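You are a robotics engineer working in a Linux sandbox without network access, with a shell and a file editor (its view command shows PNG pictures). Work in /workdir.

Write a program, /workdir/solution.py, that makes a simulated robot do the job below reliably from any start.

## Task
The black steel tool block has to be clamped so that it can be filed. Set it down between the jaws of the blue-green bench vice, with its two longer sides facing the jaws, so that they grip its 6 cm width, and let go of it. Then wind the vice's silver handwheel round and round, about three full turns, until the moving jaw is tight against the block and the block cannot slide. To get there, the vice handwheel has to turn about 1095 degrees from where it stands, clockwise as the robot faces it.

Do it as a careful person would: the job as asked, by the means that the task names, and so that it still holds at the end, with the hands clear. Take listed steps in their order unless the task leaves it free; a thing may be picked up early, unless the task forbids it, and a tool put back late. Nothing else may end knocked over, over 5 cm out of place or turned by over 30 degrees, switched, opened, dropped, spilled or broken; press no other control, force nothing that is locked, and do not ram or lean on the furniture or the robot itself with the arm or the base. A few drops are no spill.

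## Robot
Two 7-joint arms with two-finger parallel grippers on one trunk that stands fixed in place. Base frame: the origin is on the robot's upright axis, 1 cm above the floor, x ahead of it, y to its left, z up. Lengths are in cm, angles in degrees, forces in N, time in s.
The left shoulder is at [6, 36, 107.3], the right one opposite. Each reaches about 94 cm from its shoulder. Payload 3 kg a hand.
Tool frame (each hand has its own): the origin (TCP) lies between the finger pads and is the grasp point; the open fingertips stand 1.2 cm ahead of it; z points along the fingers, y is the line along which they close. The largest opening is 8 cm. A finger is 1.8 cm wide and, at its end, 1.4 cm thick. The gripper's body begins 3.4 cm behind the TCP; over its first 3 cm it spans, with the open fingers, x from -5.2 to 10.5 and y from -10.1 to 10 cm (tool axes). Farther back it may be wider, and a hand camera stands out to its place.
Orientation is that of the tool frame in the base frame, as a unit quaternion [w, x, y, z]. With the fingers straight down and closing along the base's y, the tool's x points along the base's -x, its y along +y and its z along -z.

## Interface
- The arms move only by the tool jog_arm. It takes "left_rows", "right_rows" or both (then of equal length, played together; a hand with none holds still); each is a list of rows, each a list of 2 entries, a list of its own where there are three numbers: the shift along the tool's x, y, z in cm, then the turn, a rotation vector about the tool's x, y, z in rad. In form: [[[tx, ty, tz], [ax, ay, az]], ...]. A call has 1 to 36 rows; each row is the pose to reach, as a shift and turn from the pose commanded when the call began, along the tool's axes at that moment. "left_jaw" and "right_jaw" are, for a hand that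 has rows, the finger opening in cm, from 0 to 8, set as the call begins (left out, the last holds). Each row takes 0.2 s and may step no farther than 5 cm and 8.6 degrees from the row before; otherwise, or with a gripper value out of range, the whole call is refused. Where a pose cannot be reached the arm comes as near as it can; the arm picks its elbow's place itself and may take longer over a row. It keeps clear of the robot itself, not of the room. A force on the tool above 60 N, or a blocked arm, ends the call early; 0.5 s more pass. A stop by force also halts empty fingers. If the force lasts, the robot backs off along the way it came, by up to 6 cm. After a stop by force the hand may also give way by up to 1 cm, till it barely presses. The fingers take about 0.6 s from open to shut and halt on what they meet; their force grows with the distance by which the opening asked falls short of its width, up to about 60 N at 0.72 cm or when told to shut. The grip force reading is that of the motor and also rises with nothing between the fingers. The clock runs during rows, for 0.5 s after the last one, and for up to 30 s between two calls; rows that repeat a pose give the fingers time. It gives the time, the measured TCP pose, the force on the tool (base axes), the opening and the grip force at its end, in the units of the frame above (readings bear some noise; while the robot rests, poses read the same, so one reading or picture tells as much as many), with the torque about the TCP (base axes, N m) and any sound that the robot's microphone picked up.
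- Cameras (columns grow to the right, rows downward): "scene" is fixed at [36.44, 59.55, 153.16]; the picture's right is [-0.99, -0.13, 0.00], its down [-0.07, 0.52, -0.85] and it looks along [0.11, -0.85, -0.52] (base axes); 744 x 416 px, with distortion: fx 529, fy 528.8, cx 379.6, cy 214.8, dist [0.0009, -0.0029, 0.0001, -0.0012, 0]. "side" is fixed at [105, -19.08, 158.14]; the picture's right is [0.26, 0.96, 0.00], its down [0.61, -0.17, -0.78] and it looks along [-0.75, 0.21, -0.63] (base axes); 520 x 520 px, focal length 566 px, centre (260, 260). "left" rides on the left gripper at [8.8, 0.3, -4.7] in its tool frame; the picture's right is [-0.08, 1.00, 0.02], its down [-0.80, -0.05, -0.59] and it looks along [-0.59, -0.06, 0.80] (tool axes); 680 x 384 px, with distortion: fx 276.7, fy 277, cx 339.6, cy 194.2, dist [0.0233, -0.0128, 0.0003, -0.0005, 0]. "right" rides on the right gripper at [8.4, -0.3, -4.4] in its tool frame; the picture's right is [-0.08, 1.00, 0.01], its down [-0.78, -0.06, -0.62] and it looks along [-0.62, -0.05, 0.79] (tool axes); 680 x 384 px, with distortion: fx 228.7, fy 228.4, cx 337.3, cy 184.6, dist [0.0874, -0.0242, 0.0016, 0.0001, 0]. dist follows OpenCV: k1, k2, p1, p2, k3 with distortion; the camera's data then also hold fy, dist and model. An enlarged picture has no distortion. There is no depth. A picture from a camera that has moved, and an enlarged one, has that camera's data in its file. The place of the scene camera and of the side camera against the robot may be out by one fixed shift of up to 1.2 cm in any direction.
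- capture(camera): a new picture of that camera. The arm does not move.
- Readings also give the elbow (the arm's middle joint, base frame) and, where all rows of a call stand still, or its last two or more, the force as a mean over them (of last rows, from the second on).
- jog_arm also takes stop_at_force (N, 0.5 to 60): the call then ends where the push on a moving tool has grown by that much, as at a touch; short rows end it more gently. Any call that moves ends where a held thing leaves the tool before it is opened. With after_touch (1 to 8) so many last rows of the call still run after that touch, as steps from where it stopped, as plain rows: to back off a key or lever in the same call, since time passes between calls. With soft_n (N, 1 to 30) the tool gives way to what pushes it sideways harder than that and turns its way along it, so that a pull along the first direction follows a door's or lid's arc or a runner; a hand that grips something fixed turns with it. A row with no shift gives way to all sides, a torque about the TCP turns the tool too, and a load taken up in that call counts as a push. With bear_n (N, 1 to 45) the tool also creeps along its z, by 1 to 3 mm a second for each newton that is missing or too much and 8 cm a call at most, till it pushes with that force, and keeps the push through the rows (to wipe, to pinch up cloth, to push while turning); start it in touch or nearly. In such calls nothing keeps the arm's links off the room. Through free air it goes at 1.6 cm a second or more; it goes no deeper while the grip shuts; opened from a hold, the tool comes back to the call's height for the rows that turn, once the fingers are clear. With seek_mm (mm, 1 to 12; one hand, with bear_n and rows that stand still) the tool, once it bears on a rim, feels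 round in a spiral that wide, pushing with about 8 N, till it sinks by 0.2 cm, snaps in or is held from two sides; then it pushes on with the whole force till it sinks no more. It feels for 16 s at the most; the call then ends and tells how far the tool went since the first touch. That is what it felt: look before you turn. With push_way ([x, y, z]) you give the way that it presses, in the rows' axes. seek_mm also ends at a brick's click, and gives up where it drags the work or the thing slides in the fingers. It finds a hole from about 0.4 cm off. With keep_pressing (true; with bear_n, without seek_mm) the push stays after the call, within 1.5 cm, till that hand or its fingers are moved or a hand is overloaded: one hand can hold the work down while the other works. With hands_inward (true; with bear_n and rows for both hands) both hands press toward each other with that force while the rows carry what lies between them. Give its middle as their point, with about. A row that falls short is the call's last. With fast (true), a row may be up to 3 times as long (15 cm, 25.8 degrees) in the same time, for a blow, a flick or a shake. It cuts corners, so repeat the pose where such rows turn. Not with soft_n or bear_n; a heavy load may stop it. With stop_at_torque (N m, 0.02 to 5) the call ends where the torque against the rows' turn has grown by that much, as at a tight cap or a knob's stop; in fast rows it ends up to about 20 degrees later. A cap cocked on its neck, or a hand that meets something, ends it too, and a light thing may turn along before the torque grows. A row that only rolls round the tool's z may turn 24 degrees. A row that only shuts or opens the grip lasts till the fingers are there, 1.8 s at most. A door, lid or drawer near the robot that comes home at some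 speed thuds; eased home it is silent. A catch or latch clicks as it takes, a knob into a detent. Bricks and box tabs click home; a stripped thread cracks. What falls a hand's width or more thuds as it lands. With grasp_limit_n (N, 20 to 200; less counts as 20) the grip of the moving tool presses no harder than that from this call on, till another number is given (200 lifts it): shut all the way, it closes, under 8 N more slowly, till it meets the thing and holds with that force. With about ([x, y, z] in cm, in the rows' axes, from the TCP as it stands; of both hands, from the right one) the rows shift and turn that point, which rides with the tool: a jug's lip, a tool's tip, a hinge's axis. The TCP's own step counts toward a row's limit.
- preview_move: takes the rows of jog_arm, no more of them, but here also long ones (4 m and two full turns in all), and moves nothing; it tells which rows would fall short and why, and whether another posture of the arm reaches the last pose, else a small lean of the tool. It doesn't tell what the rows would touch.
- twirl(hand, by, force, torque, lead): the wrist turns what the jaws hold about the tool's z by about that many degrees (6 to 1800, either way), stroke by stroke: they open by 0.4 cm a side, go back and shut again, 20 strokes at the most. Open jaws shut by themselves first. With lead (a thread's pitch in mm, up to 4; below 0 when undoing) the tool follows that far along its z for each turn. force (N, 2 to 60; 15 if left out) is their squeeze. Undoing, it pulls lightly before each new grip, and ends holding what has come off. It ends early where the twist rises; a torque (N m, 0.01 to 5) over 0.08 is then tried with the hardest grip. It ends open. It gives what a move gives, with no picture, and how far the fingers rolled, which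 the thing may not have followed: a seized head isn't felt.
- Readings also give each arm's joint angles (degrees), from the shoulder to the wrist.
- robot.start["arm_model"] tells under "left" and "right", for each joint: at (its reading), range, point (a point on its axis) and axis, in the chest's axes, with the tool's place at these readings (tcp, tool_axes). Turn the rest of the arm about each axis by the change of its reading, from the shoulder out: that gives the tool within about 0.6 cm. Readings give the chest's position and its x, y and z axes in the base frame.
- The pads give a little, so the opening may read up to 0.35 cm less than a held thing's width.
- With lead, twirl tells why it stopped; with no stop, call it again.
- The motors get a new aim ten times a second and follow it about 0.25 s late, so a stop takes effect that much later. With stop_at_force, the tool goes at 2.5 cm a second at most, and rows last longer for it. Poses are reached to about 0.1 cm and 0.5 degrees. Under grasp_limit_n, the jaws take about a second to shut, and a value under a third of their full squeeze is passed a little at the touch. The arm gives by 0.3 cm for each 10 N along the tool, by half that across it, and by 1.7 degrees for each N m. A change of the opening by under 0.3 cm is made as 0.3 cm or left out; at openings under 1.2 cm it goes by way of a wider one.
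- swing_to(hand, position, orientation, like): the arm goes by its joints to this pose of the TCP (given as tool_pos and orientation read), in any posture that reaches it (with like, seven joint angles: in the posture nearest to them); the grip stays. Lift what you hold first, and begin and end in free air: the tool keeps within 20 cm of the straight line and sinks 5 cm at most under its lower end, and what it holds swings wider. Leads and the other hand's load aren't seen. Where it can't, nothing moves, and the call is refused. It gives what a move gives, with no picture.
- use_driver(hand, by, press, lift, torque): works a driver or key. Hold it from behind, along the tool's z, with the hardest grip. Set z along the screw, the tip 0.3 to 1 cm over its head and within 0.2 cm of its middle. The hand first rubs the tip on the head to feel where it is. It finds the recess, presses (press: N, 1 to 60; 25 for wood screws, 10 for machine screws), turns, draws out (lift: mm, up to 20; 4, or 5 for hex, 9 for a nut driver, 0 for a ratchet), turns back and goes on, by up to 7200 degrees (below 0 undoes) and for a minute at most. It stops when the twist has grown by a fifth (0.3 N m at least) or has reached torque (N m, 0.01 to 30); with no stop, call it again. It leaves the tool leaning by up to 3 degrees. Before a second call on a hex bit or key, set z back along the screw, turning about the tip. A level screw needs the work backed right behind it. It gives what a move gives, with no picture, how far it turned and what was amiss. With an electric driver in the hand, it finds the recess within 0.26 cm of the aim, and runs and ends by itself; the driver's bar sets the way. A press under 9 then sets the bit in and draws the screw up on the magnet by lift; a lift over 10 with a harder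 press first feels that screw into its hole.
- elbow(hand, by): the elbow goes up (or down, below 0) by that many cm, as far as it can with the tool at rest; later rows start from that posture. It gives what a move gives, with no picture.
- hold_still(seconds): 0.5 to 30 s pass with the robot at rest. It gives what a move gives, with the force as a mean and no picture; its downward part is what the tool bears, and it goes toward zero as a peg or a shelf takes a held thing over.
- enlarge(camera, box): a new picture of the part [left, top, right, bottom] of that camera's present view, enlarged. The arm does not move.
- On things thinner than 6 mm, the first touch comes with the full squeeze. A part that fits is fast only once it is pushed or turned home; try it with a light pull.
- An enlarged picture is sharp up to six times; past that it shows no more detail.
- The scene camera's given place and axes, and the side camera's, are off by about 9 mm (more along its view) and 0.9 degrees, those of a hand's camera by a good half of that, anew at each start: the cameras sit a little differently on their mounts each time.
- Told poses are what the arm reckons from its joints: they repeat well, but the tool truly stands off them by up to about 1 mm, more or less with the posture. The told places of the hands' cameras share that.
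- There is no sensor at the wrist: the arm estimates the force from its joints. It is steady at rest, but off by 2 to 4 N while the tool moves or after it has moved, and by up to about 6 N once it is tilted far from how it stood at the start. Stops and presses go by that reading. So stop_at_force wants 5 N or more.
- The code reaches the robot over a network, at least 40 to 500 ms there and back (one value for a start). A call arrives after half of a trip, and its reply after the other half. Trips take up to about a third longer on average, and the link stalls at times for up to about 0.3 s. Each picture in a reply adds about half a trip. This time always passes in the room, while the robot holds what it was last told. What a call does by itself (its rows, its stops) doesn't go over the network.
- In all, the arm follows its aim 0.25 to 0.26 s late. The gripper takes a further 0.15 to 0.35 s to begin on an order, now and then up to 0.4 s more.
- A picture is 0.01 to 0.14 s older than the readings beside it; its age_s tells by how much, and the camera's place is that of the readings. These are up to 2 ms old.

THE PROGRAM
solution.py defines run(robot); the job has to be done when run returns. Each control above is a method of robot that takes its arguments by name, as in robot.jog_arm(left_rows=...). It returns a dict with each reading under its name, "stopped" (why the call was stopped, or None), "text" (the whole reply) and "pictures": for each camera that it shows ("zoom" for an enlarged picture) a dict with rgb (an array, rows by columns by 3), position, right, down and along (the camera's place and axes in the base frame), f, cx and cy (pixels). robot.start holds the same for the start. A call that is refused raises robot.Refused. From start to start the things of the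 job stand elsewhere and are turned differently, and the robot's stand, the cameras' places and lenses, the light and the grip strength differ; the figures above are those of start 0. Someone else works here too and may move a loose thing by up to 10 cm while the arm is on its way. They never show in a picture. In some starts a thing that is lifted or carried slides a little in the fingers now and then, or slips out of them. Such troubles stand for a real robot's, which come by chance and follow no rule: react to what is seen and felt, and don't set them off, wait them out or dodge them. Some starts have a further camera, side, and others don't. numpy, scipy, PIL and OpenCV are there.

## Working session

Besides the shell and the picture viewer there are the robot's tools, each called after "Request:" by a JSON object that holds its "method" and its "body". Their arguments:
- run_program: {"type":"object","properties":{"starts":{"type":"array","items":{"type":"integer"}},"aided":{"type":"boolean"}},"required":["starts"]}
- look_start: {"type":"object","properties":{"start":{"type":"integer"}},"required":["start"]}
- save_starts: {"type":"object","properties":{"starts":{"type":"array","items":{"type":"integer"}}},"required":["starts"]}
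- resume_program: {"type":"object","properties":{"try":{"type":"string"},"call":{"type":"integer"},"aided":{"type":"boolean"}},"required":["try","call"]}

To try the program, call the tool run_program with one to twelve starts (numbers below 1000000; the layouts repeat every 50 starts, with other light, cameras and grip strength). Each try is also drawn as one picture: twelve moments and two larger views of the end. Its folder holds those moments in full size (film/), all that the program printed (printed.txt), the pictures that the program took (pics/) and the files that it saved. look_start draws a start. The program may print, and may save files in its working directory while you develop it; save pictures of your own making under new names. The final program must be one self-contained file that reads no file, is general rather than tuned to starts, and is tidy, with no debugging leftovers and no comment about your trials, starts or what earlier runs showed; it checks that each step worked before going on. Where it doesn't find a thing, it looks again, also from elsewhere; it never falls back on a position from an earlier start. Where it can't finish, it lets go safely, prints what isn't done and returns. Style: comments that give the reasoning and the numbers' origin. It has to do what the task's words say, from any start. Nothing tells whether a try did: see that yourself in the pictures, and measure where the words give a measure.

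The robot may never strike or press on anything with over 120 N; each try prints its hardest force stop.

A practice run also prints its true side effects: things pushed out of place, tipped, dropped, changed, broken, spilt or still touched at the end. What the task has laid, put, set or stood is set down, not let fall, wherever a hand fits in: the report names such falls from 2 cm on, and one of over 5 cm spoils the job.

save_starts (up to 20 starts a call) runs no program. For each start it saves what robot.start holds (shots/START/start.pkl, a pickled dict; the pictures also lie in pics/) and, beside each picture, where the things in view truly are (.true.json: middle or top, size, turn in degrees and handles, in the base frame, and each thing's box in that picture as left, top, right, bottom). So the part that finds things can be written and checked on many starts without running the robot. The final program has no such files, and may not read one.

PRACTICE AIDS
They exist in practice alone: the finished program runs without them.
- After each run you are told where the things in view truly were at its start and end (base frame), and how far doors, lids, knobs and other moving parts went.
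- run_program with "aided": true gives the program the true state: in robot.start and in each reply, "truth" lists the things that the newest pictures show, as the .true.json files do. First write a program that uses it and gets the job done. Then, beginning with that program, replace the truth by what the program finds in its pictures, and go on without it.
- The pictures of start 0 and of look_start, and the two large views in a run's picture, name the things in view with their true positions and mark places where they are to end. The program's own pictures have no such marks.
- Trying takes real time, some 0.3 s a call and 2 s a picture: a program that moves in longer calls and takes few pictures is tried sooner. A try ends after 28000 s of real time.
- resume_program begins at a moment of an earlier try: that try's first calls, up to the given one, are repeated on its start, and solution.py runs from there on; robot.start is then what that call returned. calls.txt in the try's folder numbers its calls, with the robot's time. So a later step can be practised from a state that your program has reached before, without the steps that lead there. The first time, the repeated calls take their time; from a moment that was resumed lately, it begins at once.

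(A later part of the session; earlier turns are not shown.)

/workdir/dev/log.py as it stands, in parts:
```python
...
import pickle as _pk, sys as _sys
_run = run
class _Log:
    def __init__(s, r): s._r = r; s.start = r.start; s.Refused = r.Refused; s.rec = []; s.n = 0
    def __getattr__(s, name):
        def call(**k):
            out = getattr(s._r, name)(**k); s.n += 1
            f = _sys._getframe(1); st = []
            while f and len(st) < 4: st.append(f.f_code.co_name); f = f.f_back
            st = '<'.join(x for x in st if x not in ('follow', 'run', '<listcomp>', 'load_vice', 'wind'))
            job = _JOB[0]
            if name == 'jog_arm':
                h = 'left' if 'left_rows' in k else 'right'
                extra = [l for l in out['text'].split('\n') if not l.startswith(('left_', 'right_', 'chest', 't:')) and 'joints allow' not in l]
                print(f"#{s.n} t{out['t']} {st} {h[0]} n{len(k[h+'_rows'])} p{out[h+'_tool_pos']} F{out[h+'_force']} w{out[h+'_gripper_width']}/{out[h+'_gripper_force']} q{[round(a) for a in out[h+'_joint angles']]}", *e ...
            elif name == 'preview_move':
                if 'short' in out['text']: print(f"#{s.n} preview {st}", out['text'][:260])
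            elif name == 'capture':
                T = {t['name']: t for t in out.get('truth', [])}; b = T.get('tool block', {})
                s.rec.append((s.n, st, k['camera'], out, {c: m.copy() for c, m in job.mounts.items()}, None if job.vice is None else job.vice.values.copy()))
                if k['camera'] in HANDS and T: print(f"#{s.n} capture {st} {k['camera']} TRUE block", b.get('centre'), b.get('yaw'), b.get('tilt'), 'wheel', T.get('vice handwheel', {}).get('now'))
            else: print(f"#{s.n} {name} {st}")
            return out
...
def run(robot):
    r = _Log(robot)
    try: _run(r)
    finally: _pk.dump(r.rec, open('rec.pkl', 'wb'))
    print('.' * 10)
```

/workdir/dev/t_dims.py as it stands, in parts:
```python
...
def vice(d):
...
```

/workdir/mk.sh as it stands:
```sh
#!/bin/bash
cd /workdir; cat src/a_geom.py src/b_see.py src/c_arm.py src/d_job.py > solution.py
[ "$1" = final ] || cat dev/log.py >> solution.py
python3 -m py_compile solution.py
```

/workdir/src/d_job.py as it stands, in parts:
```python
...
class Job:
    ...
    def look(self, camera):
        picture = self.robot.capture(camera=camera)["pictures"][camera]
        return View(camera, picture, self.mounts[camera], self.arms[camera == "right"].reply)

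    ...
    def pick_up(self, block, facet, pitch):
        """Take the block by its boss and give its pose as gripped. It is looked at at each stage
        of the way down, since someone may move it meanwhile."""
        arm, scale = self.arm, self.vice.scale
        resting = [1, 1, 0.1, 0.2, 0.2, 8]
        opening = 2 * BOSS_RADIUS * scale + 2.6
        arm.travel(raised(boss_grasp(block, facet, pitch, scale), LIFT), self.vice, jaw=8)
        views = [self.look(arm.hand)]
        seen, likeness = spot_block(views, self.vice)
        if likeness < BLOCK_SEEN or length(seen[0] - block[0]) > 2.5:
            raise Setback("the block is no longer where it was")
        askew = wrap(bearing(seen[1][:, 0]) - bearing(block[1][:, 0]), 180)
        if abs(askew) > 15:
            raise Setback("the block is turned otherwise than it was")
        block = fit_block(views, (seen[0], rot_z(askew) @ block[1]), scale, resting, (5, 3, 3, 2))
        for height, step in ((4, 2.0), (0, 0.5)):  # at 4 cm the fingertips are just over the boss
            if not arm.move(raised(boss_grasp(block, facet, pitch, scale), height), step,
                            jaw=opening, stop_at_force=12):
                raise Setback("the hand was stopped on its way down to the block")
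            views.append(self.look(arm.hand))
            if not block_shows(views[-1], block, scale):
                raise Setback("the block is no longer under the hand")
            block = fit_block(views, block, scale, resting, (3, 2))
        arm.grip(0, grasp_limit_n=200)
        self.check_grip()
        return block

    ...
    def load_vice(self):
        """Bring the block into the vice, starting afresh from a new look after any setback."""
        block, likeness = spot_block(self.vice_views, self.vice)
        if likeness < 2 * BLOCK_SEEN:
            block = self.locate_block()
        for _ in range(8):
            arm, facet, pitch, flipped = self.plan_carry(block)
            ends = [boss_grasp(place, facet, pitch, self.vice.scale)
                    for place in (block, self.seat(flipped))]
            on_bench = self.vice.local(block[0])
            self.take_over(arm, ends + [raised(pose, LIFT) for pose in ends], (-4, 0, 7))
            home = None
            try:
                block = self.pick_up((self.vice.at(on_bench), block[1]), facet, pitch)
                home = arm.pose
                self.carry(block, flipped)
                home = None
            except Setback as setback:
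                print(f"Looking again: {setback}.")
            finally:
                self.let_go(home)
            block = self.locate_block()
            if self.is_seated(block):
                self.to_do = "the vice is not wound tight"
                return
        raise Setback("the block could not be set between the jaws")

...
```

Request:
{"method": "run_program", "body": {"starts": [0], "aided": true}}

```text
start 0: the program ran to its end; ended at 219 s after 137 calls; force stops 0; side effects: none; picture: runs/006_start0/film.png
truly, at the start (base frame, cm): tool block middle [67.1, 6.5, 90.2], turned -36.0 degrees; vice jaws top [64.0, -14.5, 92.9], turned -94.0 degrees; vice handwheel middle [48.3, -13.4, 95.1], turned to 0.0 degrees (shut 0.0, open 360.0); vice jaw middle [58.0, -14.1, 94.7], slid to 0.0 (shut -1.6, open 2.6); blast cabinet door middle [50.3, -63.7, 110.4], turned to 0.0 degrees (shut 0.0, open 110.0)
truly, at the end (base frame, cm): tool block middle [64.9, -14.6, 96.0], turned -94.0 degrees; vice jaws top [64.0, -14.5, 92.9], turned -94.0 degrees; vice handwheel middle [48.3, -13.5, 95.1], turned to 1098.8 degrees (shut 0.0, open 360.0); vice jaw middle [59.9, -14.2, 94.7], slid to 1.9 (shut -1.6, open 2.6); blast cabinet door middle [50.3, -63.7, 110.4], turned to 0.0 degrees (shut 0.0, open 110.0)
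truly, parts that move: vice handwheel turns from 0 (shut) to 360 (open) degrees: 0 at the start, 0 to 1098.9 on the way, 1098.8 at the end; vice jaw slides from -16 (shut) to 26 (open) mm: 0 at the start, 0 to 19 on the way, 19 at the end; blast cabinet door turns from 0 (shut) to 110 (open) degrees: 0 at the start, 0 to 0 on the way, 0 at the end; wire wheel brush turns from 0 (shut) to 360 (open) degrees: 0 at the start, 0 to 0 on the way, 0 at the end; finishing bench right drawer slides from 0 (shut) to 385 (open) mm: 0 at the start, 0 to 0 on the way, 0 at the end
ck [64.9, -14.6, 96.0] -94.0 0 wheel 1081.6
#114 t202.0 move<tighten l n1 p[44.78, -13.32, 98.57] F[-2.8, 13.1, 6.7] w2.06/19.5 q[80, 14, -25, 122, -64, 32, 105]
#115 capture look<tighten left TRUE block [64.9, -14.6, 96.0] -94.0 0 wheel 1083.1
#116 t203.3 move<tighten l n1 p[44.81, -13.54, 98.53] F[-2.4, 15.6, 7.7] w2.06/19.0 q[80, 14, -25, 122, -64, 32, 105]
#117 capture look<tighten left TRUE block [64.9, -14.6, 96.0] -94.0 0 wheel 1086.2
#118 t204.7 move<tighten l n1 p[44.81, -13.65, 98.5] F[-3.4, 18.5, 10.5] w2.05/19.1 q[80, 15, -25, 122, -64, 32, 105]
#119 capture look<tighten left TRUE block [64.9, -14.6, 96.0] -94.0 0 wheel 1087.8
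#120 t206.0 move<tighten l n1 p[44.78, -13.8, 98.5] F[-3.4, 22.8, 11.8] w2.03/17.9 q[80, 15, -24, 121, -63, 32, 105]
#121 capture look<tighten left TRUE block [64.9, -14.6, 96.0] -94.0 0 wheel 1090.2
#122 t207.3 move<tighten l n1 p[44.82, -13.9, 98.51] F[-2.4, 23.7, 14.3] w2.03/17.3 q[80, 15, -24, 121, -63, 32, 105]
#123 capture look<tighten left TRUE block [64.9, -14.6, 96.0] -94.0 0 wheel 1092.0
#124 t208.7 move<tighten l n1 p[44.94, -14.03, 98.32] F[-3.6, 27.8, 13.2] w2.05/18.8 q[80, 15, -24, 121, -63, 32, 105]
#125 capture look<tighten left TRUE block [64.9, -14.6, 96.0] -94.0 0 wheel 1093.5
#126 t210.0 move<tighten l n1 p[44.97, -14.12, 98.22] F[-3.3, 31.0, 14.8] w2.06/18.9 q[79, 16, -24, 120, -63, 33, 105]
#127 capture look<tighten left TRUE block [64.9, -14.6, 96.0] -94.0 0 wheel 1094.7
#128 t211.2 move<tighten l n1 p[44.97, -14.18, 98.22] F[-5.7, 35.0, 16.8] w2.06/19.0 q[79, 16, -24, 120, -62, 33, 104]
#129 capture look<tighten left TRUE block [64.9, -14.6, 96.0] -94.0 0 wheel 1095.8
#130 t212.7 move<tighten l n1 p[45.02, -14.27, 98.16] F[-3.6, 37.2, 20.2] w2.06/20.3 q[79, 16, -24, 120, -62, 33, 104]
#131 capture look<tighten left TRUE block [64.9, -14.6, 96.0] -94.0 0 wheel 1097.2
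#132 t214.0 move<tighten l n1 p[45.02, -14.37, 98.12] F[-5.7, 41.6, 23.4] w2.1/20.8 q[79, 16, -24, 120, -62, 33, 104]
#133 capture look<tighten left TRUE block [64.9, -14.6, 96.0] -94.0 0 wheel 1098.8
#134 t215.3 move l n1 p[45.0, -14.36, 98.12] F[1.6, 1.4, -0.2] w2.06/19.2 q[79, 16, -24, 120, -63, 32, 104]
#135 t216.6 grip l n1 p[44.85, -14.45, 98.18] F[0.3, -1.1, 2.2] w4.46/0.2 q[79, 16, -24, 120, -62, 33, 105]
#136 t218.6 move l n6 p[44.87, -14.38, 108.26] F[2.2, -0.4, 0.2] w4.46/0.0 q[79, 6, -21, 118, -55, 42, 92]
#137 capture look left TRUE block [64.9, -14.6, 96.0] -94.0 0 wheel 1098.8
The block is clamped in the vice.
..........
```

```bash
cd /workdir && cut -c1-230 runs/006_start0/printed.txt | head -150
```

```text
    fit_vice [63.809, -14.554, 87.383, -4.222, 1.032, -0.582, -0.029]
    read_wheel_and_jaw [63.809, -14.554, 87.383, -4.222, 1.032, 0.0, -0.05]
    spot_block [[[66.93, 6.35, 87.38], 'yaw-36.0 tilt0.0'], np.float32(1.7724704)]
    plan_carry ['right', 2, 0, True]
#2 t14.3 travel<park<take_over l n4 p[49.45, 24.33, 127.28] F[0.6, -0.8, 4.1] w8.0/0.1 q[15, -18, 0, 109, 0, 90, 0]
#4 t17.2 travel<take_over r n9 p[62.37, -11.53, 112.18] F[-0.8, 1.9, -0.2] w8.0/0.1 q[15, 31, 13, 65, -5, 110, 5]
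#5 capture look<add_vice_view<take_over right TRUE block [67.1, 6.5, 90.2] -36.0 0 wheel 0.0
    fit_vice [63.768, -14.627, 87.008, -4.176, 1.039, -0.535, -0.017]
#7 t21.1 travel<take_over r n11 p[57.02, -10.75, 112.04] F[-1.8, 1.4, -3.5] w8.0/0.0 q[17, 2, 9, 109, 0, 69, 60]
#8 capture look<add_vice_view<take_over right TRUE block [67.1, 6.5, 90.2] -36.0 0 wheel 0.0
    fit_vice [64.073, -14.683, 86.79, -4.098, 1.045, -0.709, -0.013]
#10 t25.9 travel<take_over r n14 p[56.66, -17.56, 112.03] F[-1.7, 1.9, -2.6] w8.0/0.0 q[14, -4, 6, 115, 1, 68, -48]
#11 capture look<add_vice_view<take_over right TRUE block [67.1, 6.5, 90.2] -36.0 0 wheel 0.0
    fit_vice [64.061, -14.568, 87.064, -4.35, 1.044, -0.945, -0.014]
#13 t30.3 travel<pick_up r n11 p[67.23, 6.56, 102.18] F[-0.8, 0.7, -2.3] w8.0/0.1 q[29, 40, 8, 67, -6, 73, 1]
#14 capture look<pick_up right TRUE block [67.1, 6.5, 90.2] -36.0 0 wheel 0.0
    spot_block [[[67.09, 6.65, 87.06], 'yaw-40.0 tilt0.0'], np.float32(0.9604619)]
    fit_block [[67.12, 6.49, 87.03], 'yaw-36.5 tilt0.1']
#15 t33.9 move<pick_up r n4 p[67.1, 6.47, 96.17] F[-2.0, 1.3, -0.1] w6.21/0.0 q[29, 42, 8, 73, -6, 65, 2]
#16 capture look<pick_up right TRUE block [67.1, 6.5, 90.2] -36.0 0 wheel 0.0
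    block_shows True
    fit_block [[67.11, 6.49, 87.07], 'yaw-36.6 tilt0.1']
#17 t36.6 move<pick_up r n8 p[67.13, 6.52, 92.26] F[-0.7, 0.4, -0.9] w6.21/0.1 q[29, 44, 8, 74, -6, 61, 2]
#18 capture look<pick_up right TRUE block [67.1, 6.5, 90.2] -36.0 0 wheel 0.0
    block_shows True
    fit_block [[67.11, 6.49, 87.12], 'yaw-36.7 tilt0.0']
#19 t39.2 grip<pick_up r n1 p[67.13, 6.49, 92.3] F[-3.1, 0.8, 0.3] w3.46/60.7 q[29, 44, 8, 75, -6, 61, 2]
#20 t41.4 move<carry r n7 p[67.16, 6.46, 102.6] F[-1.0, 1.1, -11.7] w3.46/60.1 q[29, 40, 8, 68, -5, 73, 2]
#22 t44.8 travel<carry r n12 p[64.05, -14.55, 102.64] F[-1.4, 1.2, -11.4] w3.46/59.8 q[23, 14, -3, 107, 0, 59, 42]
#23 capture look<carry right TRUE block [63.9, -14.5, 100.6] -90.0 0 wheel 0.0
    fit_block [[64.05, -14.49, 97.53], 'yaw-90.3 tilt0.3']
#24 t46.0 move<carry r n1 p[64.02, -14.68, 102.6] F[-2.2, 1.9, -11.3] w3.46/60.6 q[23, 14, -3, 107, 1, 59, 46]
#25 t48.4 move<carry r n8 p[64.07, -14.64, 98.71] F[-1.3, 1.1, -11.3] w3.46/60.0 q[23, 17, -3, 109, 1, 54, 46]
#26 t50.8 move<carry r n12 p[64.07, -14.66, 98.08] F[-2.1, 1.6, -8.9] w3.46/60.2 q[23, 17, -3, 109, 1, 53, 46] stopped in row 8 (right hand): the force on the tool changed by as much as was asked; the commanded pose now lies on th
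#27 t52.1 grip<let_go r n1 p[64.08, -14.66, 98.1] F[-1.5, 1.3, -0.5] w6.14/0.1 q[23, 17, -3, 109, 1, 53, 46]
#28 t53.6 move<let_go r n4 p[64.06, -14.71, 105.84] F[-2.2, 1.7, -1.6] w6.14/0.0 q[23, 13, -3, 104, 0, 63, 46]
#30 capture look<locate_block right TRUE block [64.0, -14.6, 96.0] -94.0 0 wheel 0.0
#31 capture look<locate_block left TRUE block [64.0, -14.6, 96.0] -94.0 0 wheel 0.0
    spot_block [[[64.12, -14.48, 92.91], 'yaw88.0 tilt0.0'], np.float32(1.3250228)]
    plan_winding [['left', 0, 45], ['left', 30, 45], ['left', 0, 60], ['left', 0, 30]]
#34 t59.9 travel<park<take_over r n14 p[38.98, -36.22, 142.23] F[-0.1, 1.2, -1.5] w6.14/0.1 q[22, -28, -13, 92, -7, 116, 8]
#36 t64.1 travel<take_over<reach_peg l n15 p[51.38, -12.97, 113.16] F[-0.5, 0.3, 3.9] w8.0/0.0 q[35, 31, 18, 66, -8, 95, 3]
#37 capture look<add_vice_view<take_over<reach_peg left TRUE block [64.0, -14.6, 96.0] -94.0 0 wheel 0.0
    fit_vice [64.044, -14.555, 87.078, -4.21, 1.041, -0.785, -0.013]
#39 t68.3 travel<take_over<reach_peg l n10 p[47.42, -12.83, 113.05] F[0.9, 0.7, 3.5] w8.0/0.0 q[38, 15, 13, 90, -3, 75, 59]
#40 capture look<add_vice_view<take_over<reach_peg left TRUE block [64.0, -14.6, 96.0] -94.0 0 wheel 0.0
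    fit_vice [64.038, -14.541, 87.084, -4.182, 1.041, -0.852, -0.015]
#42 t73.3 travel<take_over<reach_peg l n14 p[51.69, -10.69, 113.01] F[-1.4, 0.0, 3.5] w8.0/0.1 q[27, 18, 22, 86, -7, 76, -43]
#43 capture look<add_vice_view<take_over<reach_peg left TRUE block [64.0, -14.6, 96.0] -94.0 0 wheel 0.0
    fit_vice [64.035, -14.536, 87.085, -4.14, 1.042, -0.608, -0.018]
#45 t79.3 travel<reach_peg l n18 p[44.79, -13.22, 105.8] F[-0.2, 0.9, 4.1] w8.0/0.1 q[43, 6, 14, 121, -63, 41, 98]
#46 capture look<add_vice_view<reach_peg left TRUE block [64.0, -14.6, 96.0] -94.0 0 wheel 0.0
    fit_vice [64.027, -14.525, 87.061, -4.081, 1.042, -0.306, -0.017]
#48 t84.7 move<reach_peg l n15 p[44.76, -13.2, 98.44] F[-0.4, 0.7, 3.7] w4.5/0.0 q[44, 13, 13, 122, -73, 38, 110]
#49 t86.0 grip<stroke l n1 p[44.76, -13.19, 98.44] F[-0.4, 0.7, 3.7] w3.3/0.1 q[44, 13, 13, 122, -73, 38, 110]
#50 t87.0 move<stroke l n1 p[44.76, -13.19, 98.68] F[-0.9, 0.2, 3.2] w3.3/0.1 q[44, 13, 13, 122, -73, 38, 109]
#51 t89.1 grip<stroke l n1 p[44.77, -13.18, 98.67] F[-1.9, 2.8, 3.1] w2.06/18.8 q[44, 13, 13, 122, -73, 38, 109]
#52 t90.0 stroke l n1 p[44.77, -13.18, 98.67] F[-2.0, 2.8, 3.1] w2.06/18.6 q[44, 13, 13, 122, -73, 38, 109]
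#53 t91.3 grip<stroke l n1 p[44.79, -13.27, 98.79] F[0.1, 1.0, 2.8] w3.26/0.1 q[44, 13, 13, 122, -72, 38, 109]
#54 t92.2 move<stroke l n1 p[44.78, -13.26, 98.78] F[0.1, 1.1, 2.8] w3.26/0.0 q[44, 13, 13, 122, -72, 38, 109]
#55 t94.3 grip<stroke l n1 p[44.79, -13.24, 98.78] F[-0.3, 0.6, 2.9] w2.06/18.7 q[44, 13, 13, 122, -72, 38, 109]
#56 t97.8 stroke l n13 p[44.59, -16.84, 94.64] F[0.6, 4.4, 9.5] w2.06/20.0 q[46, 22, 13, 115, -76, 41, 114]
#57 t99.6 grip<stroke l n1 p[44.59, -16.83, 94.64] F[0.8, 0.7, 2.5] w3.26/0.1 q[46, 22, 13, 115, -76, 41, 114]
#58 t100.5 move<stroke l n1 p[44.5, -16.98, 95.17] F[0.4, 0.3, 1.9] w3.26/0.0 q[46, 21, 14, 115, -75, 41, 113]
#59 t102.5 grip<stroke l n1 p[44.52, -16.83, 95.14] F[1.5, 3.3, 2.0] w2.06/16.7 q[46, 21, 14, 115, -75, 41, 113]
#60 t106.0 stroke l n13 p[44.64, -13.61, 90.46] F[1.8, -14.0, 0.0] w2.05/18.3 q[73, 23, -19, 120, -74, 29, 118]
#61 t107.8 grip<stroke l n1 p[44.64, -13.61, 90.46] F[-0.5, -2.6, 2.8] w3.25/0.2 q[73, 23, -19, 120, -74, 29, 118]
#62 t108.7 move<stroke l n1 p[44.64, -13.61, 90.46] F[-0.5, -2.7, 2.8] w3.25/0.1 q[73, 23, -19, 120, -74, 29, 118]
#63 t110.8 grip<stroke l n1 p[44.64, -13.61, 90.46] F[-0.5, -2.8, 2.8] w2.05/17.5 q[73, 23, -19, 120, -74, 29, 118]
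#64 t114.3 stroke l n13 p[44.98, -9.43, 94.97] F[-3.2, 1.4, -5.7] w2.06/18.3 q[80, 14, -28, 128, -73, 27, 114]
#65 t116.5 grip<stroke l n1 p[44.98, -9.43, 94.98] F[-0.2, 1.0, 0.8] w3.26/0.1 q[80, 14, -28, 128, -73, 28, 114]
#66 t117.4 move<stroke l n1 p[44.96, -9.47, 94.34] F[-0.3, -0.3, 2.0] w3.26/0.0 q[80, 15, -28, 128, -74, 27, 116]
#67 t119.4 grip<stroke l n1 p[44.97, -9.42, 94.34] F[-1.2, 2.9, 2.2] w2.06/17.4 q[80, 15, -28, 128, -74, 27, 115]
#68 t123.4 stroke l n13 p[44.9, -12.98, 98.91] F[3.4, 8.3, 6.1] w2.06/19.5 q[80, 13, -25, 123, -64, 32, 105]
#69 t125.6 grip<stroke l n1 p[44.9, -12.99, 98.92] F[2.1, 0.9, 3.3] w3.26/0.0 q[80, 13, -25, 123, -64, 32, 105]
#70 t126.5 move<stroke l n1 p[44.9, -12.99, 98.91] F[2.1, 0.9, 3.4] w3.26/0.0 q[80, 13, -25, 123, -64, 32, 105]
#71 t128.5 grip<stroke l n1 p[44.9, -12.98, 98.91] F[2.1, 1.0, 3.4] w2.06/17.9 q[80, 13, -25, 123, -64, 32, 105]
#72 t131.9 stroke l n13 p[44.58, -16.85, 94.64] F[1.9, 4.2, 9.8] w2.06/20.3 q[80, 22, -23, 116, -63, 31, 109]
#73 t133.7 grip<stroke l n1 p[44.58, -16.85, 94.64] F[1.2, 0.4, 3.1] w3.26/0.1 q[80, 22, -23, 116, -63, 31, 109]
#74 t134.6 move<stroke l n1 p[44.48, -16.94, 95.14] F[1.0, -0.1, 1.3] w3.26/0.1 q[80, 22, -23, 116, -63, 31, 108]
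#75 t136.8 grip<stroke l n1 p[44.49, -16.84, 95.15] F[-1.7, 2.7, 2.5] w2.06/16.8 q[80, 22, -23, 116, -63, 31, 108]
#76 t140.3 stroke l n13 p[44.62, -13.66, 90.4] F[2.8, -15.0, -1.5] w2.03/18.4 q[80, 24, -26, 120, -72, 27, 117]
#77 t142.1 grip<stroke l n1 p[44.61, -13.67, 90.4] F[-0.2, -2.9, 3.0] w3.23/0.1 q[80, 24, -25, 120, -72, 27, 117]
#78 t143.0 move<stroke l n1 p[44.61, -13.66, 90.4] F[-0.2, -2.9, 3.0] w3.23/0.0 q[80, 24, -25, 120, -72, 27, 117]
#79 t144.9 grip<stroke l n1 p[44.61, -13.67, 90.39] F[-0.1, -3.1, 2.9] w2.03/16.8 q[80, 24, -25, 120, -71, 27, 117]
#80 t148.5 stroke l n13 p[44.95, -9.41, 94.87] F[-2.8, -0.8, -4.5] w2.06/17.8 q[79, 14, -27, 128, -74, 28, 114]
#81 t150.2 grip<stroke l n1 p[44.96, -9.41, 94.88] F[0.0, 0.2, 2.7] w3.26/0.1 q[79, 14, -27, 128, -74, 28, 114]
#82 t151.1 move<stroke l n1 p[44.95, -9.48, 94.3] F[-1.4, 1.3, 3.8] w3.26/0.0 q[79, 15, -27, 128, -75, 27, 116]
#83 t153.3 grip<stroke l n1 p[44.97, -9.43, 94.29] F[-2.3, 4.0, 3.9] w2.06/17.2 q[79, 15, -27, 128, -75, 27, 116]
#84 t156.8 stroke l n13 p[44.91, -13.05, 98.91] F[-1.1, 5.0, 5.0] w2.06/18.1 q[79, 13, -24, 123, -65, 32, 106]
#85 t158.4 grip<stroke l n1 p[44.91, -13.06, 98.92] F[-0.7, -1.2, 2.5] w3.26/0.0 q[79, 13, -24, 123, -65, 32, 106]
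#86 t159.3 move<stroke l n1 p[44.91, -13.05, 98.91] F[-0.7, -1.2, 2.5] w3.26/0.1 q[79, 13, -24, 123, -65, 32, 106]
#87 t161.5 grip<stroke l n1 p[44.91, -13.05, 98.91] F[-0.7, -1.2, 2.5] w2.06/17.7 q[79, 13, -24, 123, -65, 32, 106]
#88 t165.0 stroke l n13 p[44.57, -16.86, 94.69] F[-0.1, 3.4, 9.9] w2.06/18.4 q[78, 22, -22, 116, -63, 31, 109]
#89 t166.8 grip<stroke l n1 p[44.57, -16.85, 94.68] F[-0.8, -0.5, 2.7] w3.26/0.1 q[78, 22, -22, 116, -63, 31, 109]
#90 t167.7 move<stroke l n1 p[44.5, -16.97, 95.18] F[0.5, -1.7, 1.7] w3.26/0.1 q[78, 22, -22, 116, -63, 31, 108]
#91 t169.7 grip<stroke l n1 p[44.52, -16.85, 95.13] F[-1.3, 1.9, 2.4] w2.06/17.0 q[78, 22, -22, 116, -63, 31, 108]
#92 t173.2 stroke l n13 p[44.62, -13.58, 90.47] F[1.6, -12.5, -0.7] w2.05/18.3 q[79, 24, -25, 121, -72, 27, 117]
#93 t174.7 grip<stroke l n1 p[44.63, -13.57, 90.47] F[0.6, -1.5, 1.8] w3.25/0.0 q[79, 24, -24, 120, -72, 27, 117]
#94 t175.7 move<stroke l n1 p[44.62, -13.58, 90.47] F[0.6, -1.6, 1.8] w3.25/0.0 q[79, 24, -24, 120, -72, 27, 117]
#95 t177.7 grip<stroke l n1 p[44.62, -13.58, 90.47] F[0.6, -1.5, 1.9] w2.05/17.5 q[79, 24, -24, 120, -72, 27, 117]
#96 t181.2 stroke l n13 p[44.96, -9.42, 94.9] F[-3.4, 2.7, -6.0] w2.06/18.4 q[80, 14, -28, 128, -73, 27, 114]
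#97 t183.2 grip<stroke l n1 p[44.96, -9.42, 94.92] F[0.0, 1.0, 1.6] w3.26/0.0 q[80, 14, -28, 128, -73, 27, 114]
#98 t184.1 move<stroke l n1 p[45.02, -9.51, 94.31] F[-0.2, 1.4, 2.1] w3.26/0.0 q[80, 15, -28, 128, -74, 27, 115]
#99 t186.2 grip<stroke l n1 p[44.99, -9.42, 94.28] F[-0.8, 4.6, 2.9] w2.06/17.0 q[80, 15, -28, 128, -74, 27, 115]
#100 t189.3 stroke l n11 p[44.97, -12.06, 98.83] F[1.1, 8.7, 6.4] w2.06/19.3 q[80, 12, -26, 124, -66, 32, 106]
#101 t191.2 grip<tighten l n1 p[44.97, -12.08, 98.84] F[0.5, 2.6, 3.3] w3.26/0.0 q[80, 12, -26, 124, -66, 31, 106]
#102 t192.2 move<tighten l n1 p[44.84, -12.23, 98.4] F[0.4, 0.8, 3.1] w3.26/0.1 q[80, 13, -26, 124, -67, 31, 107]
#103 t194.4 grip<tighten l n1 p[44.83, -12.18, 98.37] F[-0.7, 2.8, 2.9] w2.05/16.1 q[80, 13, -26, 124, -66, 31, 107]
#104 t195.3 move<tighten l n1 p[44.83, -12.28, 98.42] F[-0.6, 5.9, 4.4] w2.03/15.8 q[80, 13, -26, 124, -66, 31, 106]
#105 capture look<tighten left TRUE block [64.9, -14.6, 96.0] -94.0 0 wheel 1067.2
#106 t196.7 move<tighten l n1 p[44.84, -12.45, 98.49] F[-1.2, 8.4, 4.4] w2.03/17.7 q[80, 13, -25, 124, -65, 32, 106]
#107 capture look<tighten left TRUE block [64.9, -14.6, 96.0] -94.0 0 wheel 1069.4
#108 t198.0 move<tighten l n1 p[44.8, -12.67, 98.54] F[-1.8, 10.2, 4.4] w2.05/18.5 q[80, 13, -25, 123, -65, 32, 105]
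#109 capture look<tighten left TRUE block [64.9, -14.6, 96.0] -94.0 0 wheel 1072.7
#110 t199.3 move<tighten l n1 p[44.8, -13.05, 98.57] F[-2.6, 8.4, 5.1] w2.06/19.9 q[80, 14, -25, 123, -64, 32, 105]
#111 capture look<tighten left TRUE block [64.9, -14.6, 96.0] -94.0 0 wheel 1078.6
#112 t200.6 move<tighten l n1 p[44.81, -13.24, 98.55] F[-1.2, 9.5, 5.5] w2.06/19.2 q[80, 14, -25, 122, -64, 32, 105]
#113 capture look<tighten left TRUE block [64.9, -14.6, 96.0] -94.0 0 wheel 1081.6
#114 t202.0 move<tighten l n1 p[44.78, -13.32, 98.57] F[-2.8, 13.1, 6.7] w2.06/19.5 q[80, 14, -25, 122, -64, 32, 105]
#115 capture look<tighten left TRUE block [64.9, -14.6, 96.0] -94.0 0 wheel 1083.1
#116 t203.3 move<tighten l n1 p[44.81, -13.54, 98.53] F[-2.4, 15.6, 7.7] w2.06/19.0 q[80, 14, -25, 122, -64, 32, 105]
#117 capture look<tighten left TRUE block [64.9, -14.6, 96.0] -94.0 0 wheel 1086.2
#118 t204.7 move<tighten l n1 p[44.81, -13.65, 98.5] F[-3.4, 18.5, 10.5] w2.05/19.1 q[80, 15, -25, 122, -64, 32, 105]
#119 capture look<tighten left TRUE block [64.9, -14.6, 96.0] -94.0 0 wheel 1087.8
#120 t206.0 move<tighten l n1 p[44.78, -13.8, 98.5] F[-3.4, 22.8, 11.8] w2.03/17.9 q[80, 15, -24, 121, -63, 32, 105]
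#121 capture look<tighten left TRUE block [64.9, -14.6, 96.0] -94.0 0 wheel 1090.2
#122 t207.3 move<tighten l n1 p[44.82, -13.9, 98.51] F[-2.4, 23.7, 14.3] w2.03/17.3 q[80, 15, -24, 121, -63, 32, 105]
#123 capture look<tighten left TRUE block [64.9, -14.6, 96.0] -94.0 0 wheel 1092.0
#124 t208.7 move<tighten l n1 p[44.94, -14.03, 98.32] F[-3.6, 27.8, 13.2] w2.05/18.8 q[80, 15, -24, 121, -63, 32, 105]
#125 capture look<tighten left TRUE block [64.9, -14.6, 96.0] -94.0 0 wheel 1093.5
#126 t210.0 move<tighten l n1 p[44.97, -14.12, 98.22] F[-3.3, 31.0, 14.8] w2.06/18.9 q[79, 16, -24, 120, -63, 33, 105]
#127 capture look<tighten left TRUE block [64.9, -14.6, 96.0] -94.0 0 wheel 1094.7
#128 t211.2 move<tighten l n1 p[44.97, -14.18, 98.22] F[-5.7, 35.0, 16.8] w2.06/19.0 q[79, 16, -24, 120, -62, 33, 104]
#129 capture look<tighten left TRUE block [64.9, -14.6, 96.0] -94.0 0 wheel 1095.8
#130 t212.7 move<tighten l n1 p[45.02, -14.27, 98.16] F[-3.6, 37.2, 20.2] w2.06/20.3 q[79, 16, -24, 120, -62, 33, 104]
#131 capture look<tighten left TRUE block [64.9, -14.6, 96.0] -94.0 0 wheel 1097.2
#132 t214.0 move<tighten l n1 p[45.02, -14.37, 98.12] F[-5.7, 41.6, 23.4] w2.1/20.8 q[79, 16, -24, 120, -62, 33, 104]
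#133 capture look<tighten left TRUE block [64.9, -14.6, 96.0] -94.0 0 wheel 1098.8
#134 t215.3 move l n1 p[45.0, -14.36, 98.12] F[1.6, 1.4, -0.2] w2.06/19.2 q[79, 16, -24, 120, -63, 32, 104]
#135 t216.6 grip l n1 p[44.85, -14.45, 98.18] F[0.3, -1.1, 2.2] w4.46/0.2 q[79, 16, -24, 120, -62, 33, 105]
#136 t218.6 move l n6 p[44.87, -14.38, 108.26] F[2.2, -0.4, 0.2] w4.46/0.0 q[79, 6, -21, 118, -55, 42, 92]
#137 capture look left TRUE block [64.9, -14.6, 96.0] -94.0 0 wheel 1098.8
The block is clamped in the vice.
..........
```

View /workdir/runs/006_start0/film.png

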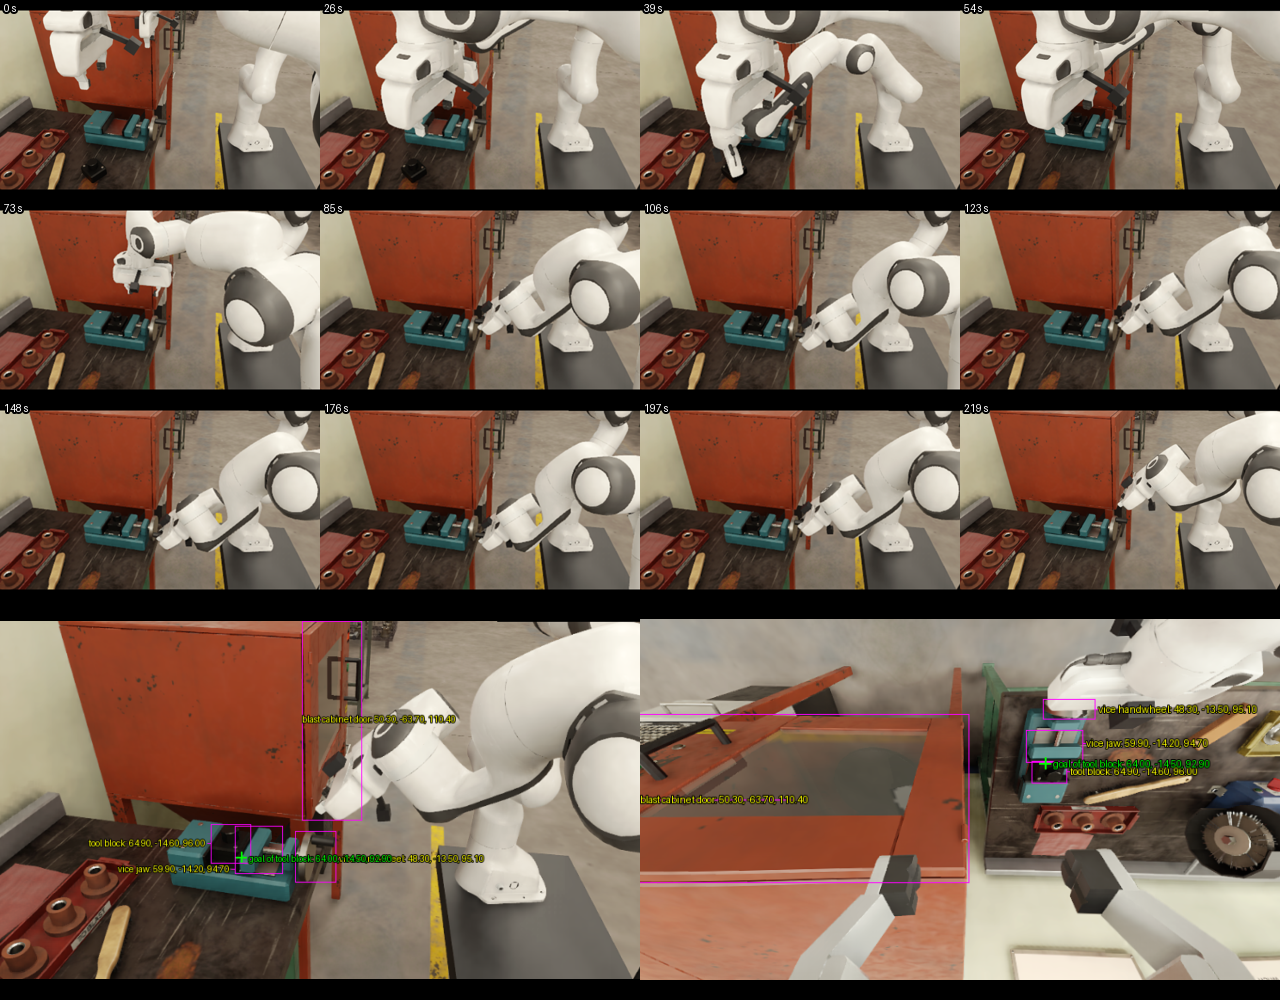

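```bash
cd /workdir && python3 - <<'E'
p='dev/log.py'; s=open(p).read()
s=s.replace("_run = run\n","""_run = run
import builtins as _bi
_LOGF = []
def print(*a):
    _LOGF.append(' '.join(str(x) for x in a))
    if not str(a[0]).startswith(('#', '  ')): _bi.print(*a)
""")
s=s.replace("""    finally: _pk.dump(r.rec, open('rec.pkl', 'wb'))
    print('.' * 10)""","""    finally:
        _pk.dump(r.rec, open('rec.pkl', 'wb')); open('log.txt', 'w').write('\\n'.join(_LOGF) + '\\n')""")
s=s.replace("None if job.vice is None else job.vice.values.copy()))","None if job.vice is None else job.vice.values.copy(), {x: y for x, y in job.arms[k['camera'] == 'right'].reply.items() if x != 'pictures'}))")
open(p,'w').write(s)
p='src/d_job.py'; s=open(p).read()
s=s.replace("            self.look(arm.hand)\n            if push","            if push")
open(p,'w').write(s)
E
./mk.sh
```

```text
(no output)
```

Request:
{"method": "run_program", "body": {"starts": [1,2,3,7,9,31], "aided": true}}

```text
start 1: the program ran to its end; ended at 160 s after 88 calls; force stops 0; side effects: none; picture: runs/007_start1/film.png
truly, at the start (base frame, cm): tool block middle [54.0, -3.2, 80.6], turned 145.0 degrees; vice jaws top [62.5, -20.2, 83.0], turned -93.0 degrees; vice handwheel middle [48.5, -19.3, 85.0], turned to 0.0 degrees (shut 0.0, open 360.0); blast cabinet door middle [50.9, -64.1, 98.6], turned to 0.0 degrees (shut 0.0, open 110.0); oilstone middle [60.2, 6.9, 78.9], turned -89.0 degrees; wire brush middle [67.1, 1.3, 79.7], turned -110.0 degrees; vice jaw middle [57.2, -19.9, 84.6], slid to 0.0 (shut -1.4, open 2.3)
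truly, at the end (base frame, cm): tool block middle [62.8, -20.2, 85.8], turned 87.0 degrees; vice jaws top [62.5, -20.2, 83.0], turned -93.0 degrees; vice handwheel middle [48.5, -19.2, 84.9], turned to 701.9 degrees (shut 0.0, open 360.0); vice jaw middle [58.2, -19.9, 84.6], slid to 1.08 (shut -1.4, open 2.3); wire brush middle [67.1, 1.3, 79.7], turned -110.0 degrees; oilstone middle [60.2, 6.9, 78.9], turned -89.0 degrees; finishing bench right drawer middle [70.4, -3.1, 66.3], slid to 0.0 (shut 0.0, open 34.3)
truly, parts that move: vice handwheel turns from 0 (shut) to 360 (open) degrees: 0 at the start, 0 to 701.9 on the way, 701.9 at the end; blast cabinet door turns from 0 (shut) to 110 (open) degrees: 0 at the start, 0 to 0 on the way, 0 at the end; vice jaw slides from -14 (shut) to 23 (open) mm: 0 at the start, 0 to 10.8 on the way, 10.8 at the end; finishing bench right drawer slides from 0 (shut) to 343 (open) mm: 0 at the start, 0 to 0 on the way, 0 at the end; wire wheel brush turns from 0 (shut) to 360 (open) degrees: -0 at the start, -0 to -0 on the way, -0 at the end
The block is clamped in the vice.

start 2: the program ran to its end; ended at 167 s after 78 calls; force stops 0; side effects: vice screw is still touched; picture: runs/007_start2/film.png
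truly, at the start (base frame, cm): tool block middle [50.5, 55.8, 93.0], turned 6.0 degrees; vice jaws top [61.5, 42.3, 95.8], turned -44.0 degrees; vice handwheel middle [50.3, 30.6, 98.0], turned to 0.0 degrees (shut 0.0, open 360.0); vice jaw middle [57.3, 37.9, 97.6], slid to 0.0 (shut -1.6, open 2.7); oilstone middle [32.0, 58.8, 91.0], turned -67.0 degrees
truly, at the end (base frame, cm): tool block middle [61.7, 42.4, 99.0], turned -44.0 degrees; vice jaws top [61.5, 42.3, 95.8], turned -44.0 degrees; vice handwheel middle [50.0, 30.9, 97.6], turned to 622.4 degrees (shut 0.0, open 360.0); vice jaw middle [58.0, 38.7, 97.6], slid to 1.11 (shut -1.6, open 2.7); oilstone middle [32.0, 58.8, 91.0], turned -67.0 degrees; finishing bench right drawer middle [52.4, 62.1, 76.4], slid to 0.0 (shut 0.0, open 39.7); wire wheel brush middle [36.4, 93.3, 106.9], turned to 0.0 degrees (shut 0.0, open 360.0); burred hub middle [13.2, 81.6, 92.7], turned 161.0 degrees; wire brush middle [49.7, 74.4, 92.0], turned -60.0 degrees
truly, parts that move: vice handwheel turns from 0 (shut) to 360 (open) degrees: 0 at the start, 0 to 622.5 on the way, 622.4 at the end; vice jaw slides from -16 (shut) to 27 (open) mm: 0 at the start, 0 to 11.1 on the way, 11.1 at the end; finishing bench right drawer slides from 0 (shut) to 397 (open) mm: 0 at the start, 0 to 0 on the way, 0 at the end; wire wheel brush turns from 0 (shut) to 360 (open) degrees: 0 at the start, 0 to 0 on the way, 0 at the end; wire wheel motor switch turns from 0 (shut) to 90 (open) degrees: 0 at the start, 0 to 0 on the way, 0 at the end
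Not done: the vice is not wound tight, because the peg left the fingers.

start 3: the program ran to its end; ended at 136 s after 115 calls; force stops 0; side effects: none; picture: runs/007_start3/film.png
truly, at the start (base frame, cm): tool block middle [68.8, 17.1, 93.5], turned -35.0 degrees; vice jaws top [71.5, -4.1, 96.2], turned -84.0 degrees; vice handwheel middle [55.6, -5.9, 98.4], turned to 0.0 degrees (shut 0.0, open 360.0); blast cabinet door middle [67.0, -55.7, 114.0], turned to 0.0 degrees (shut 0.0, open 110.0); vice jaw middle [65.5, -4.8, 98.0], slid to 0.0 (shut -1.6, open 2.6)
truly, at the end (base frame, cm): tool block middle [68.8, 17.1, 93.5], turned -35.0 degrees; vice jaws top [71.5, -4.1, 96.2], turned -84.0 degrees; vice handwheel middle [55.6, -5.9, 98.4], turned to 0.0 degrees (shut 0.0, open 360.0); wire brush middle [78.9, 22.7, 92.4], turned -78.0 degrees; oilstone middle [59.4, 28.4, 91.5], turned -95.0 degrees; vice jaw middle [65.5, -4.8, 98.0], slid to 0.0 (shut -1.6, open 2.6); rusty hub middle [93.6, 17.0, 93.1], turned 55.0 degrees; rusty hub middle [92.1, 6.6, 93.1], turned 179.0 degrees; to blast tray middle [93.8, 17.0, 91.6], turned -97.0 degrees; rusty hub middle [94.8, 27.5, 93.1], turned 174.0 degrees; finishing bench right drawer middle [77.1, 16.6, 77.1], slid to 0.0 (shut 0.0, open 39.1); wire wheel brush middle [84.8, 50.3, 107.1], turned to 0.0 degrees (shut 0.0, open 360.0); blast cabinet door middle [67.0, -55.7, 114.0], turned to 0.0 degrees (shut 0.0, open 110.0)
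truly, parts that move: vice handwheel turns from 0 (shut) to 360 (open) degrees: 0 at the start, 0 to 0 on the way, 0 at the end; blast cabinet door turns from 0 (shut) to 110 (open) degrees: 0 at the start, 0 to 0 on the way, 0 at the end; vice jaw slides from -16 (shut) to 26 (open) mm: 0 at the start, 0 to 0 on the way, 0 at the end; finishing bench right drawer slides from 0 (shut) to 391 (open) mm: 0 at the start, 0 to 0 on the way, 0 at the end; wire wheel brush turns from 0 (shut) to 360 (open) degrees: 0 at the start, 0 to 0 on the way, 0 at the end
Looking again: the block is no longer under the hand.
Looking again: the block is no longer under the hand.
Looking again: the block is no longer under the hand.
Looking again: the block is no longer under the hand.
Looking again: the block is no longer under the hand.
Looking again: the block is no longer under the hand.
Looking again: the block is no longer under the hand.
Looking again: the block is no longer under the hand.
Not done: the block is not in the vice and the vice is not wound tight, because the block could not be set between the jaws.

start 7: the program ran to its end; ended at 100 s after 67 calls; force stops 0; side effects: none; picture: runs/007_start7/film.png
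truly, at the start (base frame, cm): tool block middle [43.2, -42.6, 93.8], turned -30.0 degrees; vice jaws top [35.0, -66.3, 96.6], turned -139.0 degrees; vice handwheel middle [24.3, -54.0, 98.8], turned to -0.0 degrees (shut 0.0, open 360.0); vice jaw middle [30.9, -61.6, 98.4], slid to -0.0 (shut -1.6, open 2.7); wire brush middle [59.8, -55.4, 92.8], turned -173.0 degrees
truly, at the end (base frame, cm): tool block middle [34.9, -66.3, 99.8], turned -139.0 degrees; vice jaws top [35.0, -66.3, 96.6], turned -139.0 degrees; vice handwheel middle [24.3, -54.0, 98.8], turned to -0.0 degrees (shut 0.0, open 360.0); vice jaw middle [30.9, -61.6, 98.4], slid to -0.0 (shut -1.6, open 2.7); wire brush middle [59.8, -55.4, 92.8], turned -173.0 degrees; oilstone middle [59.5, -40.2, 91.8], turned -147.0 degrees; finishing bench right drawer middle [55.6, -59.1, 77.2], slid to 0.0 (shut 0.0, open 39.9)
truly, parts that move: vice handwheel turns from 0 (shut) to 360 (open) degrees: -0 at the start, -0 to -0 on the way, -0 at the end; vice jaw slides from -16 (shut) to 27 (open) mm: -0 at the start, -0 to -0 on the way, -0 at the end; finishing bench right drawer slides from 0 (shut) to 399 (open) mm: 0 at the start, 0 to 0 on the way, 0 at the end
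Not done: the vice is not wound tight, because no hand can follow the handwheel's peg.

start 9: the program ran to its end; ended at 93 s after 53 calls; force stops 0; side effects: none; picture: runs/007_start9/film.png
truly, at the start (base frame, cm): tool block middle [55.6, 6.1, 94.5], turned 1.0 degrees; vice jaws top [65.3, -5.8, 97.3], turned -85.0 degrees; vice handwheel middle [49.1, -7.2, 99.5], turned to -0.0 degrees (shut 0.0, open 360.0); oilstone middle [56.4, 28.3, 92.5], turned -111.0 degrees; wire brush middle [69.7, 23.6, 93.4], turned -73.0 degrees; vice jaw middle [59.1, -6.3, 99.1], slid to -0.0 (shut -1.6, open 2.7); wire wheel brush middle [80.1, 49.1, 108.4], turned to 0.0 degrees (shut 0.0, open 360.0); burred hub middle [51.9, 49.3, 94.1], turned 119.0 degrees; blast cabinet door middle [59.3, -58.0, 115.3], turned to 0.0 degrees (shut 0.0, open 110.0)
truly, at the end (base frame, cm): tool block middle [65.4, -5.7, 100.5], turned -85.0 degrees; vice jaws top [65.3, -5.8, 97.3], turned -85.0 degrees; vice handwheel middle [49.1, -7.5, 98.8], turned to 134.5 degrees (shut 0.0, open 360.0); vice jaw middle [59.3, -6.3, 99.1], slid to 0.24 (shut -1.6, open 2.7); wire brush middle [69.7, 23.6, 93.4], turned -73.0 degrees; oilstone middle [56.4, 28.3, 92.5], turned -111.0 degrees
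truly, parts that move: vice handwheel turns from 0 (shut) to 360 (open) degrees: -0 at the start, -0.2 to 134.5 on the way, 134.5 at the end; vice jaw slides from -16 (shut) to 27 (open) mm: -0 at the start, -0 to 2.4 on the way, 2.4 at the end; wire wheel brush turns from 0 (shut) to 360 (open) degrees: 0 at the start, 0 to 0 on the way, 0 at the end; blast cabinet door turns from 0 (shut) to 110 (open) degrees: 0 at the start, 0 to 0 on the way, 0 at the end
The block is clamped in the vice.

start 31: the program ran to its end; ended at 107 s after 99 calls; force stops 0; side effects: none; picture: runs/007_start31/film.png
truly, at the start (base frame, cm): tool block middle [75.2, 17.1, 90.3], turned -153.0 degrees; vice jaws top [74.0, -7.8, 93.0], turned -88.0 degrees; vice handwheel middle [58.3, -8.5, 95.1], turned to 0.0 degrees (shut 0.0, open 360.0); vice jaw middle [68.0, -8.0, 94.7], slid to 0.0 (shut -1.6, open 2.6); blast cabinet door middle [66.0, -58.2, 110.5], turned to 0.0 degrees (shut 0.0, open 110.0)
truly, at the end (base frame, cm): tool block middle [75.2, 17.1, 90.3], turned -153.0 degrees; vice jaws top [74.0, -7.8, 93.0], turned -88.0 degrees; vice handwheel middle [58.3, -8.5, 95.1], turned to 0.0 degrees (shut 0.0, open 360.0); wire brush middle [85.7, 19.3, 89.3], turned -90.0 degrees; oilstone middle [65.0, 15.1, 88.3], turned -79.0 degrees; rusty hub middle [96.9, 22.2, 89.9], turned -174.0 degrees; vice jaw middle [68.0, -8.0, 94.7], slid to 0.0 (shut -1.6, open 2.6); rusty hub middle [97.8, 11.9, 89.9], turned 66.0 degrees; to blast tray middle [98.0, 11.9, 88.5], turned -85.0 degrees; rusty hub middle [98.4, 1.6, 89.9], turned -169.0 degrees; finishing bench right drawer middle [80.9, 12.2, 74.2], slid to 0.0 (shut 0.0, open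 38.5); burred hub middle [64.3, 46.4, 89.9], turned 112.0 degrees; burred hub middle [65.7, 56.6, 89.9], turned -74.0 degrees; wire wheel motor switch middle [79.6, 58.8, 92.4], turned to -0.0 degrees (shut 0.0, open 90.0); to deburr tray middle [66.0, 56.6, 88.5], turned -97.0 degrees; blast cabinet door middle [66.0, -58.2, 110.5], turned to 0.0 degrees (shut 0.0, open 110.0)
truly, parts that move: vice handwheel turns from 0 (shut) to 360 (open) degrees: 0 at the start, 0 to 0 on the way, 0 at the end; vice jaw slides from -16 (shut) to 26 (open) mm: 0 at the start, 0 to 0 on the way, 0 at the end; blast cabinet door turns from 0 (shut) to 110 (open) degrees: 0 at the start, 0 to 0 on the way, 0 at the end; finishing bench right drawer slides from 0 (shut) to 385 (open) mm: 0 at the start, 0 to 0 on the way, 0 at the end; wire wheel brush turns from 0 (shut) to 360 (open) degrees: 0 at the start, 0 to 0 on the way, 0 at the end; wire wheel motor switch turns from 0 (shut) to 90 (open) degrees: -0 at the start, -0 to -0 on the way, -0 at the end
Looking again: the block is no longer under the hand.
Looking again: the block is no longer under the hand.
Looking again: the block is no longer under the hand.
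Looking again: the block is no longer under the hand.
Looking again: the block is no longer under the hand.
Looking again: the block is no longer under the hand.
Looking again: the block is no longer under the hand.
Looking again: the block is no longer under the hand.
Not done: the block is not in the vice and the vice is not wound tight, because the block could not be set between the jaws.
```

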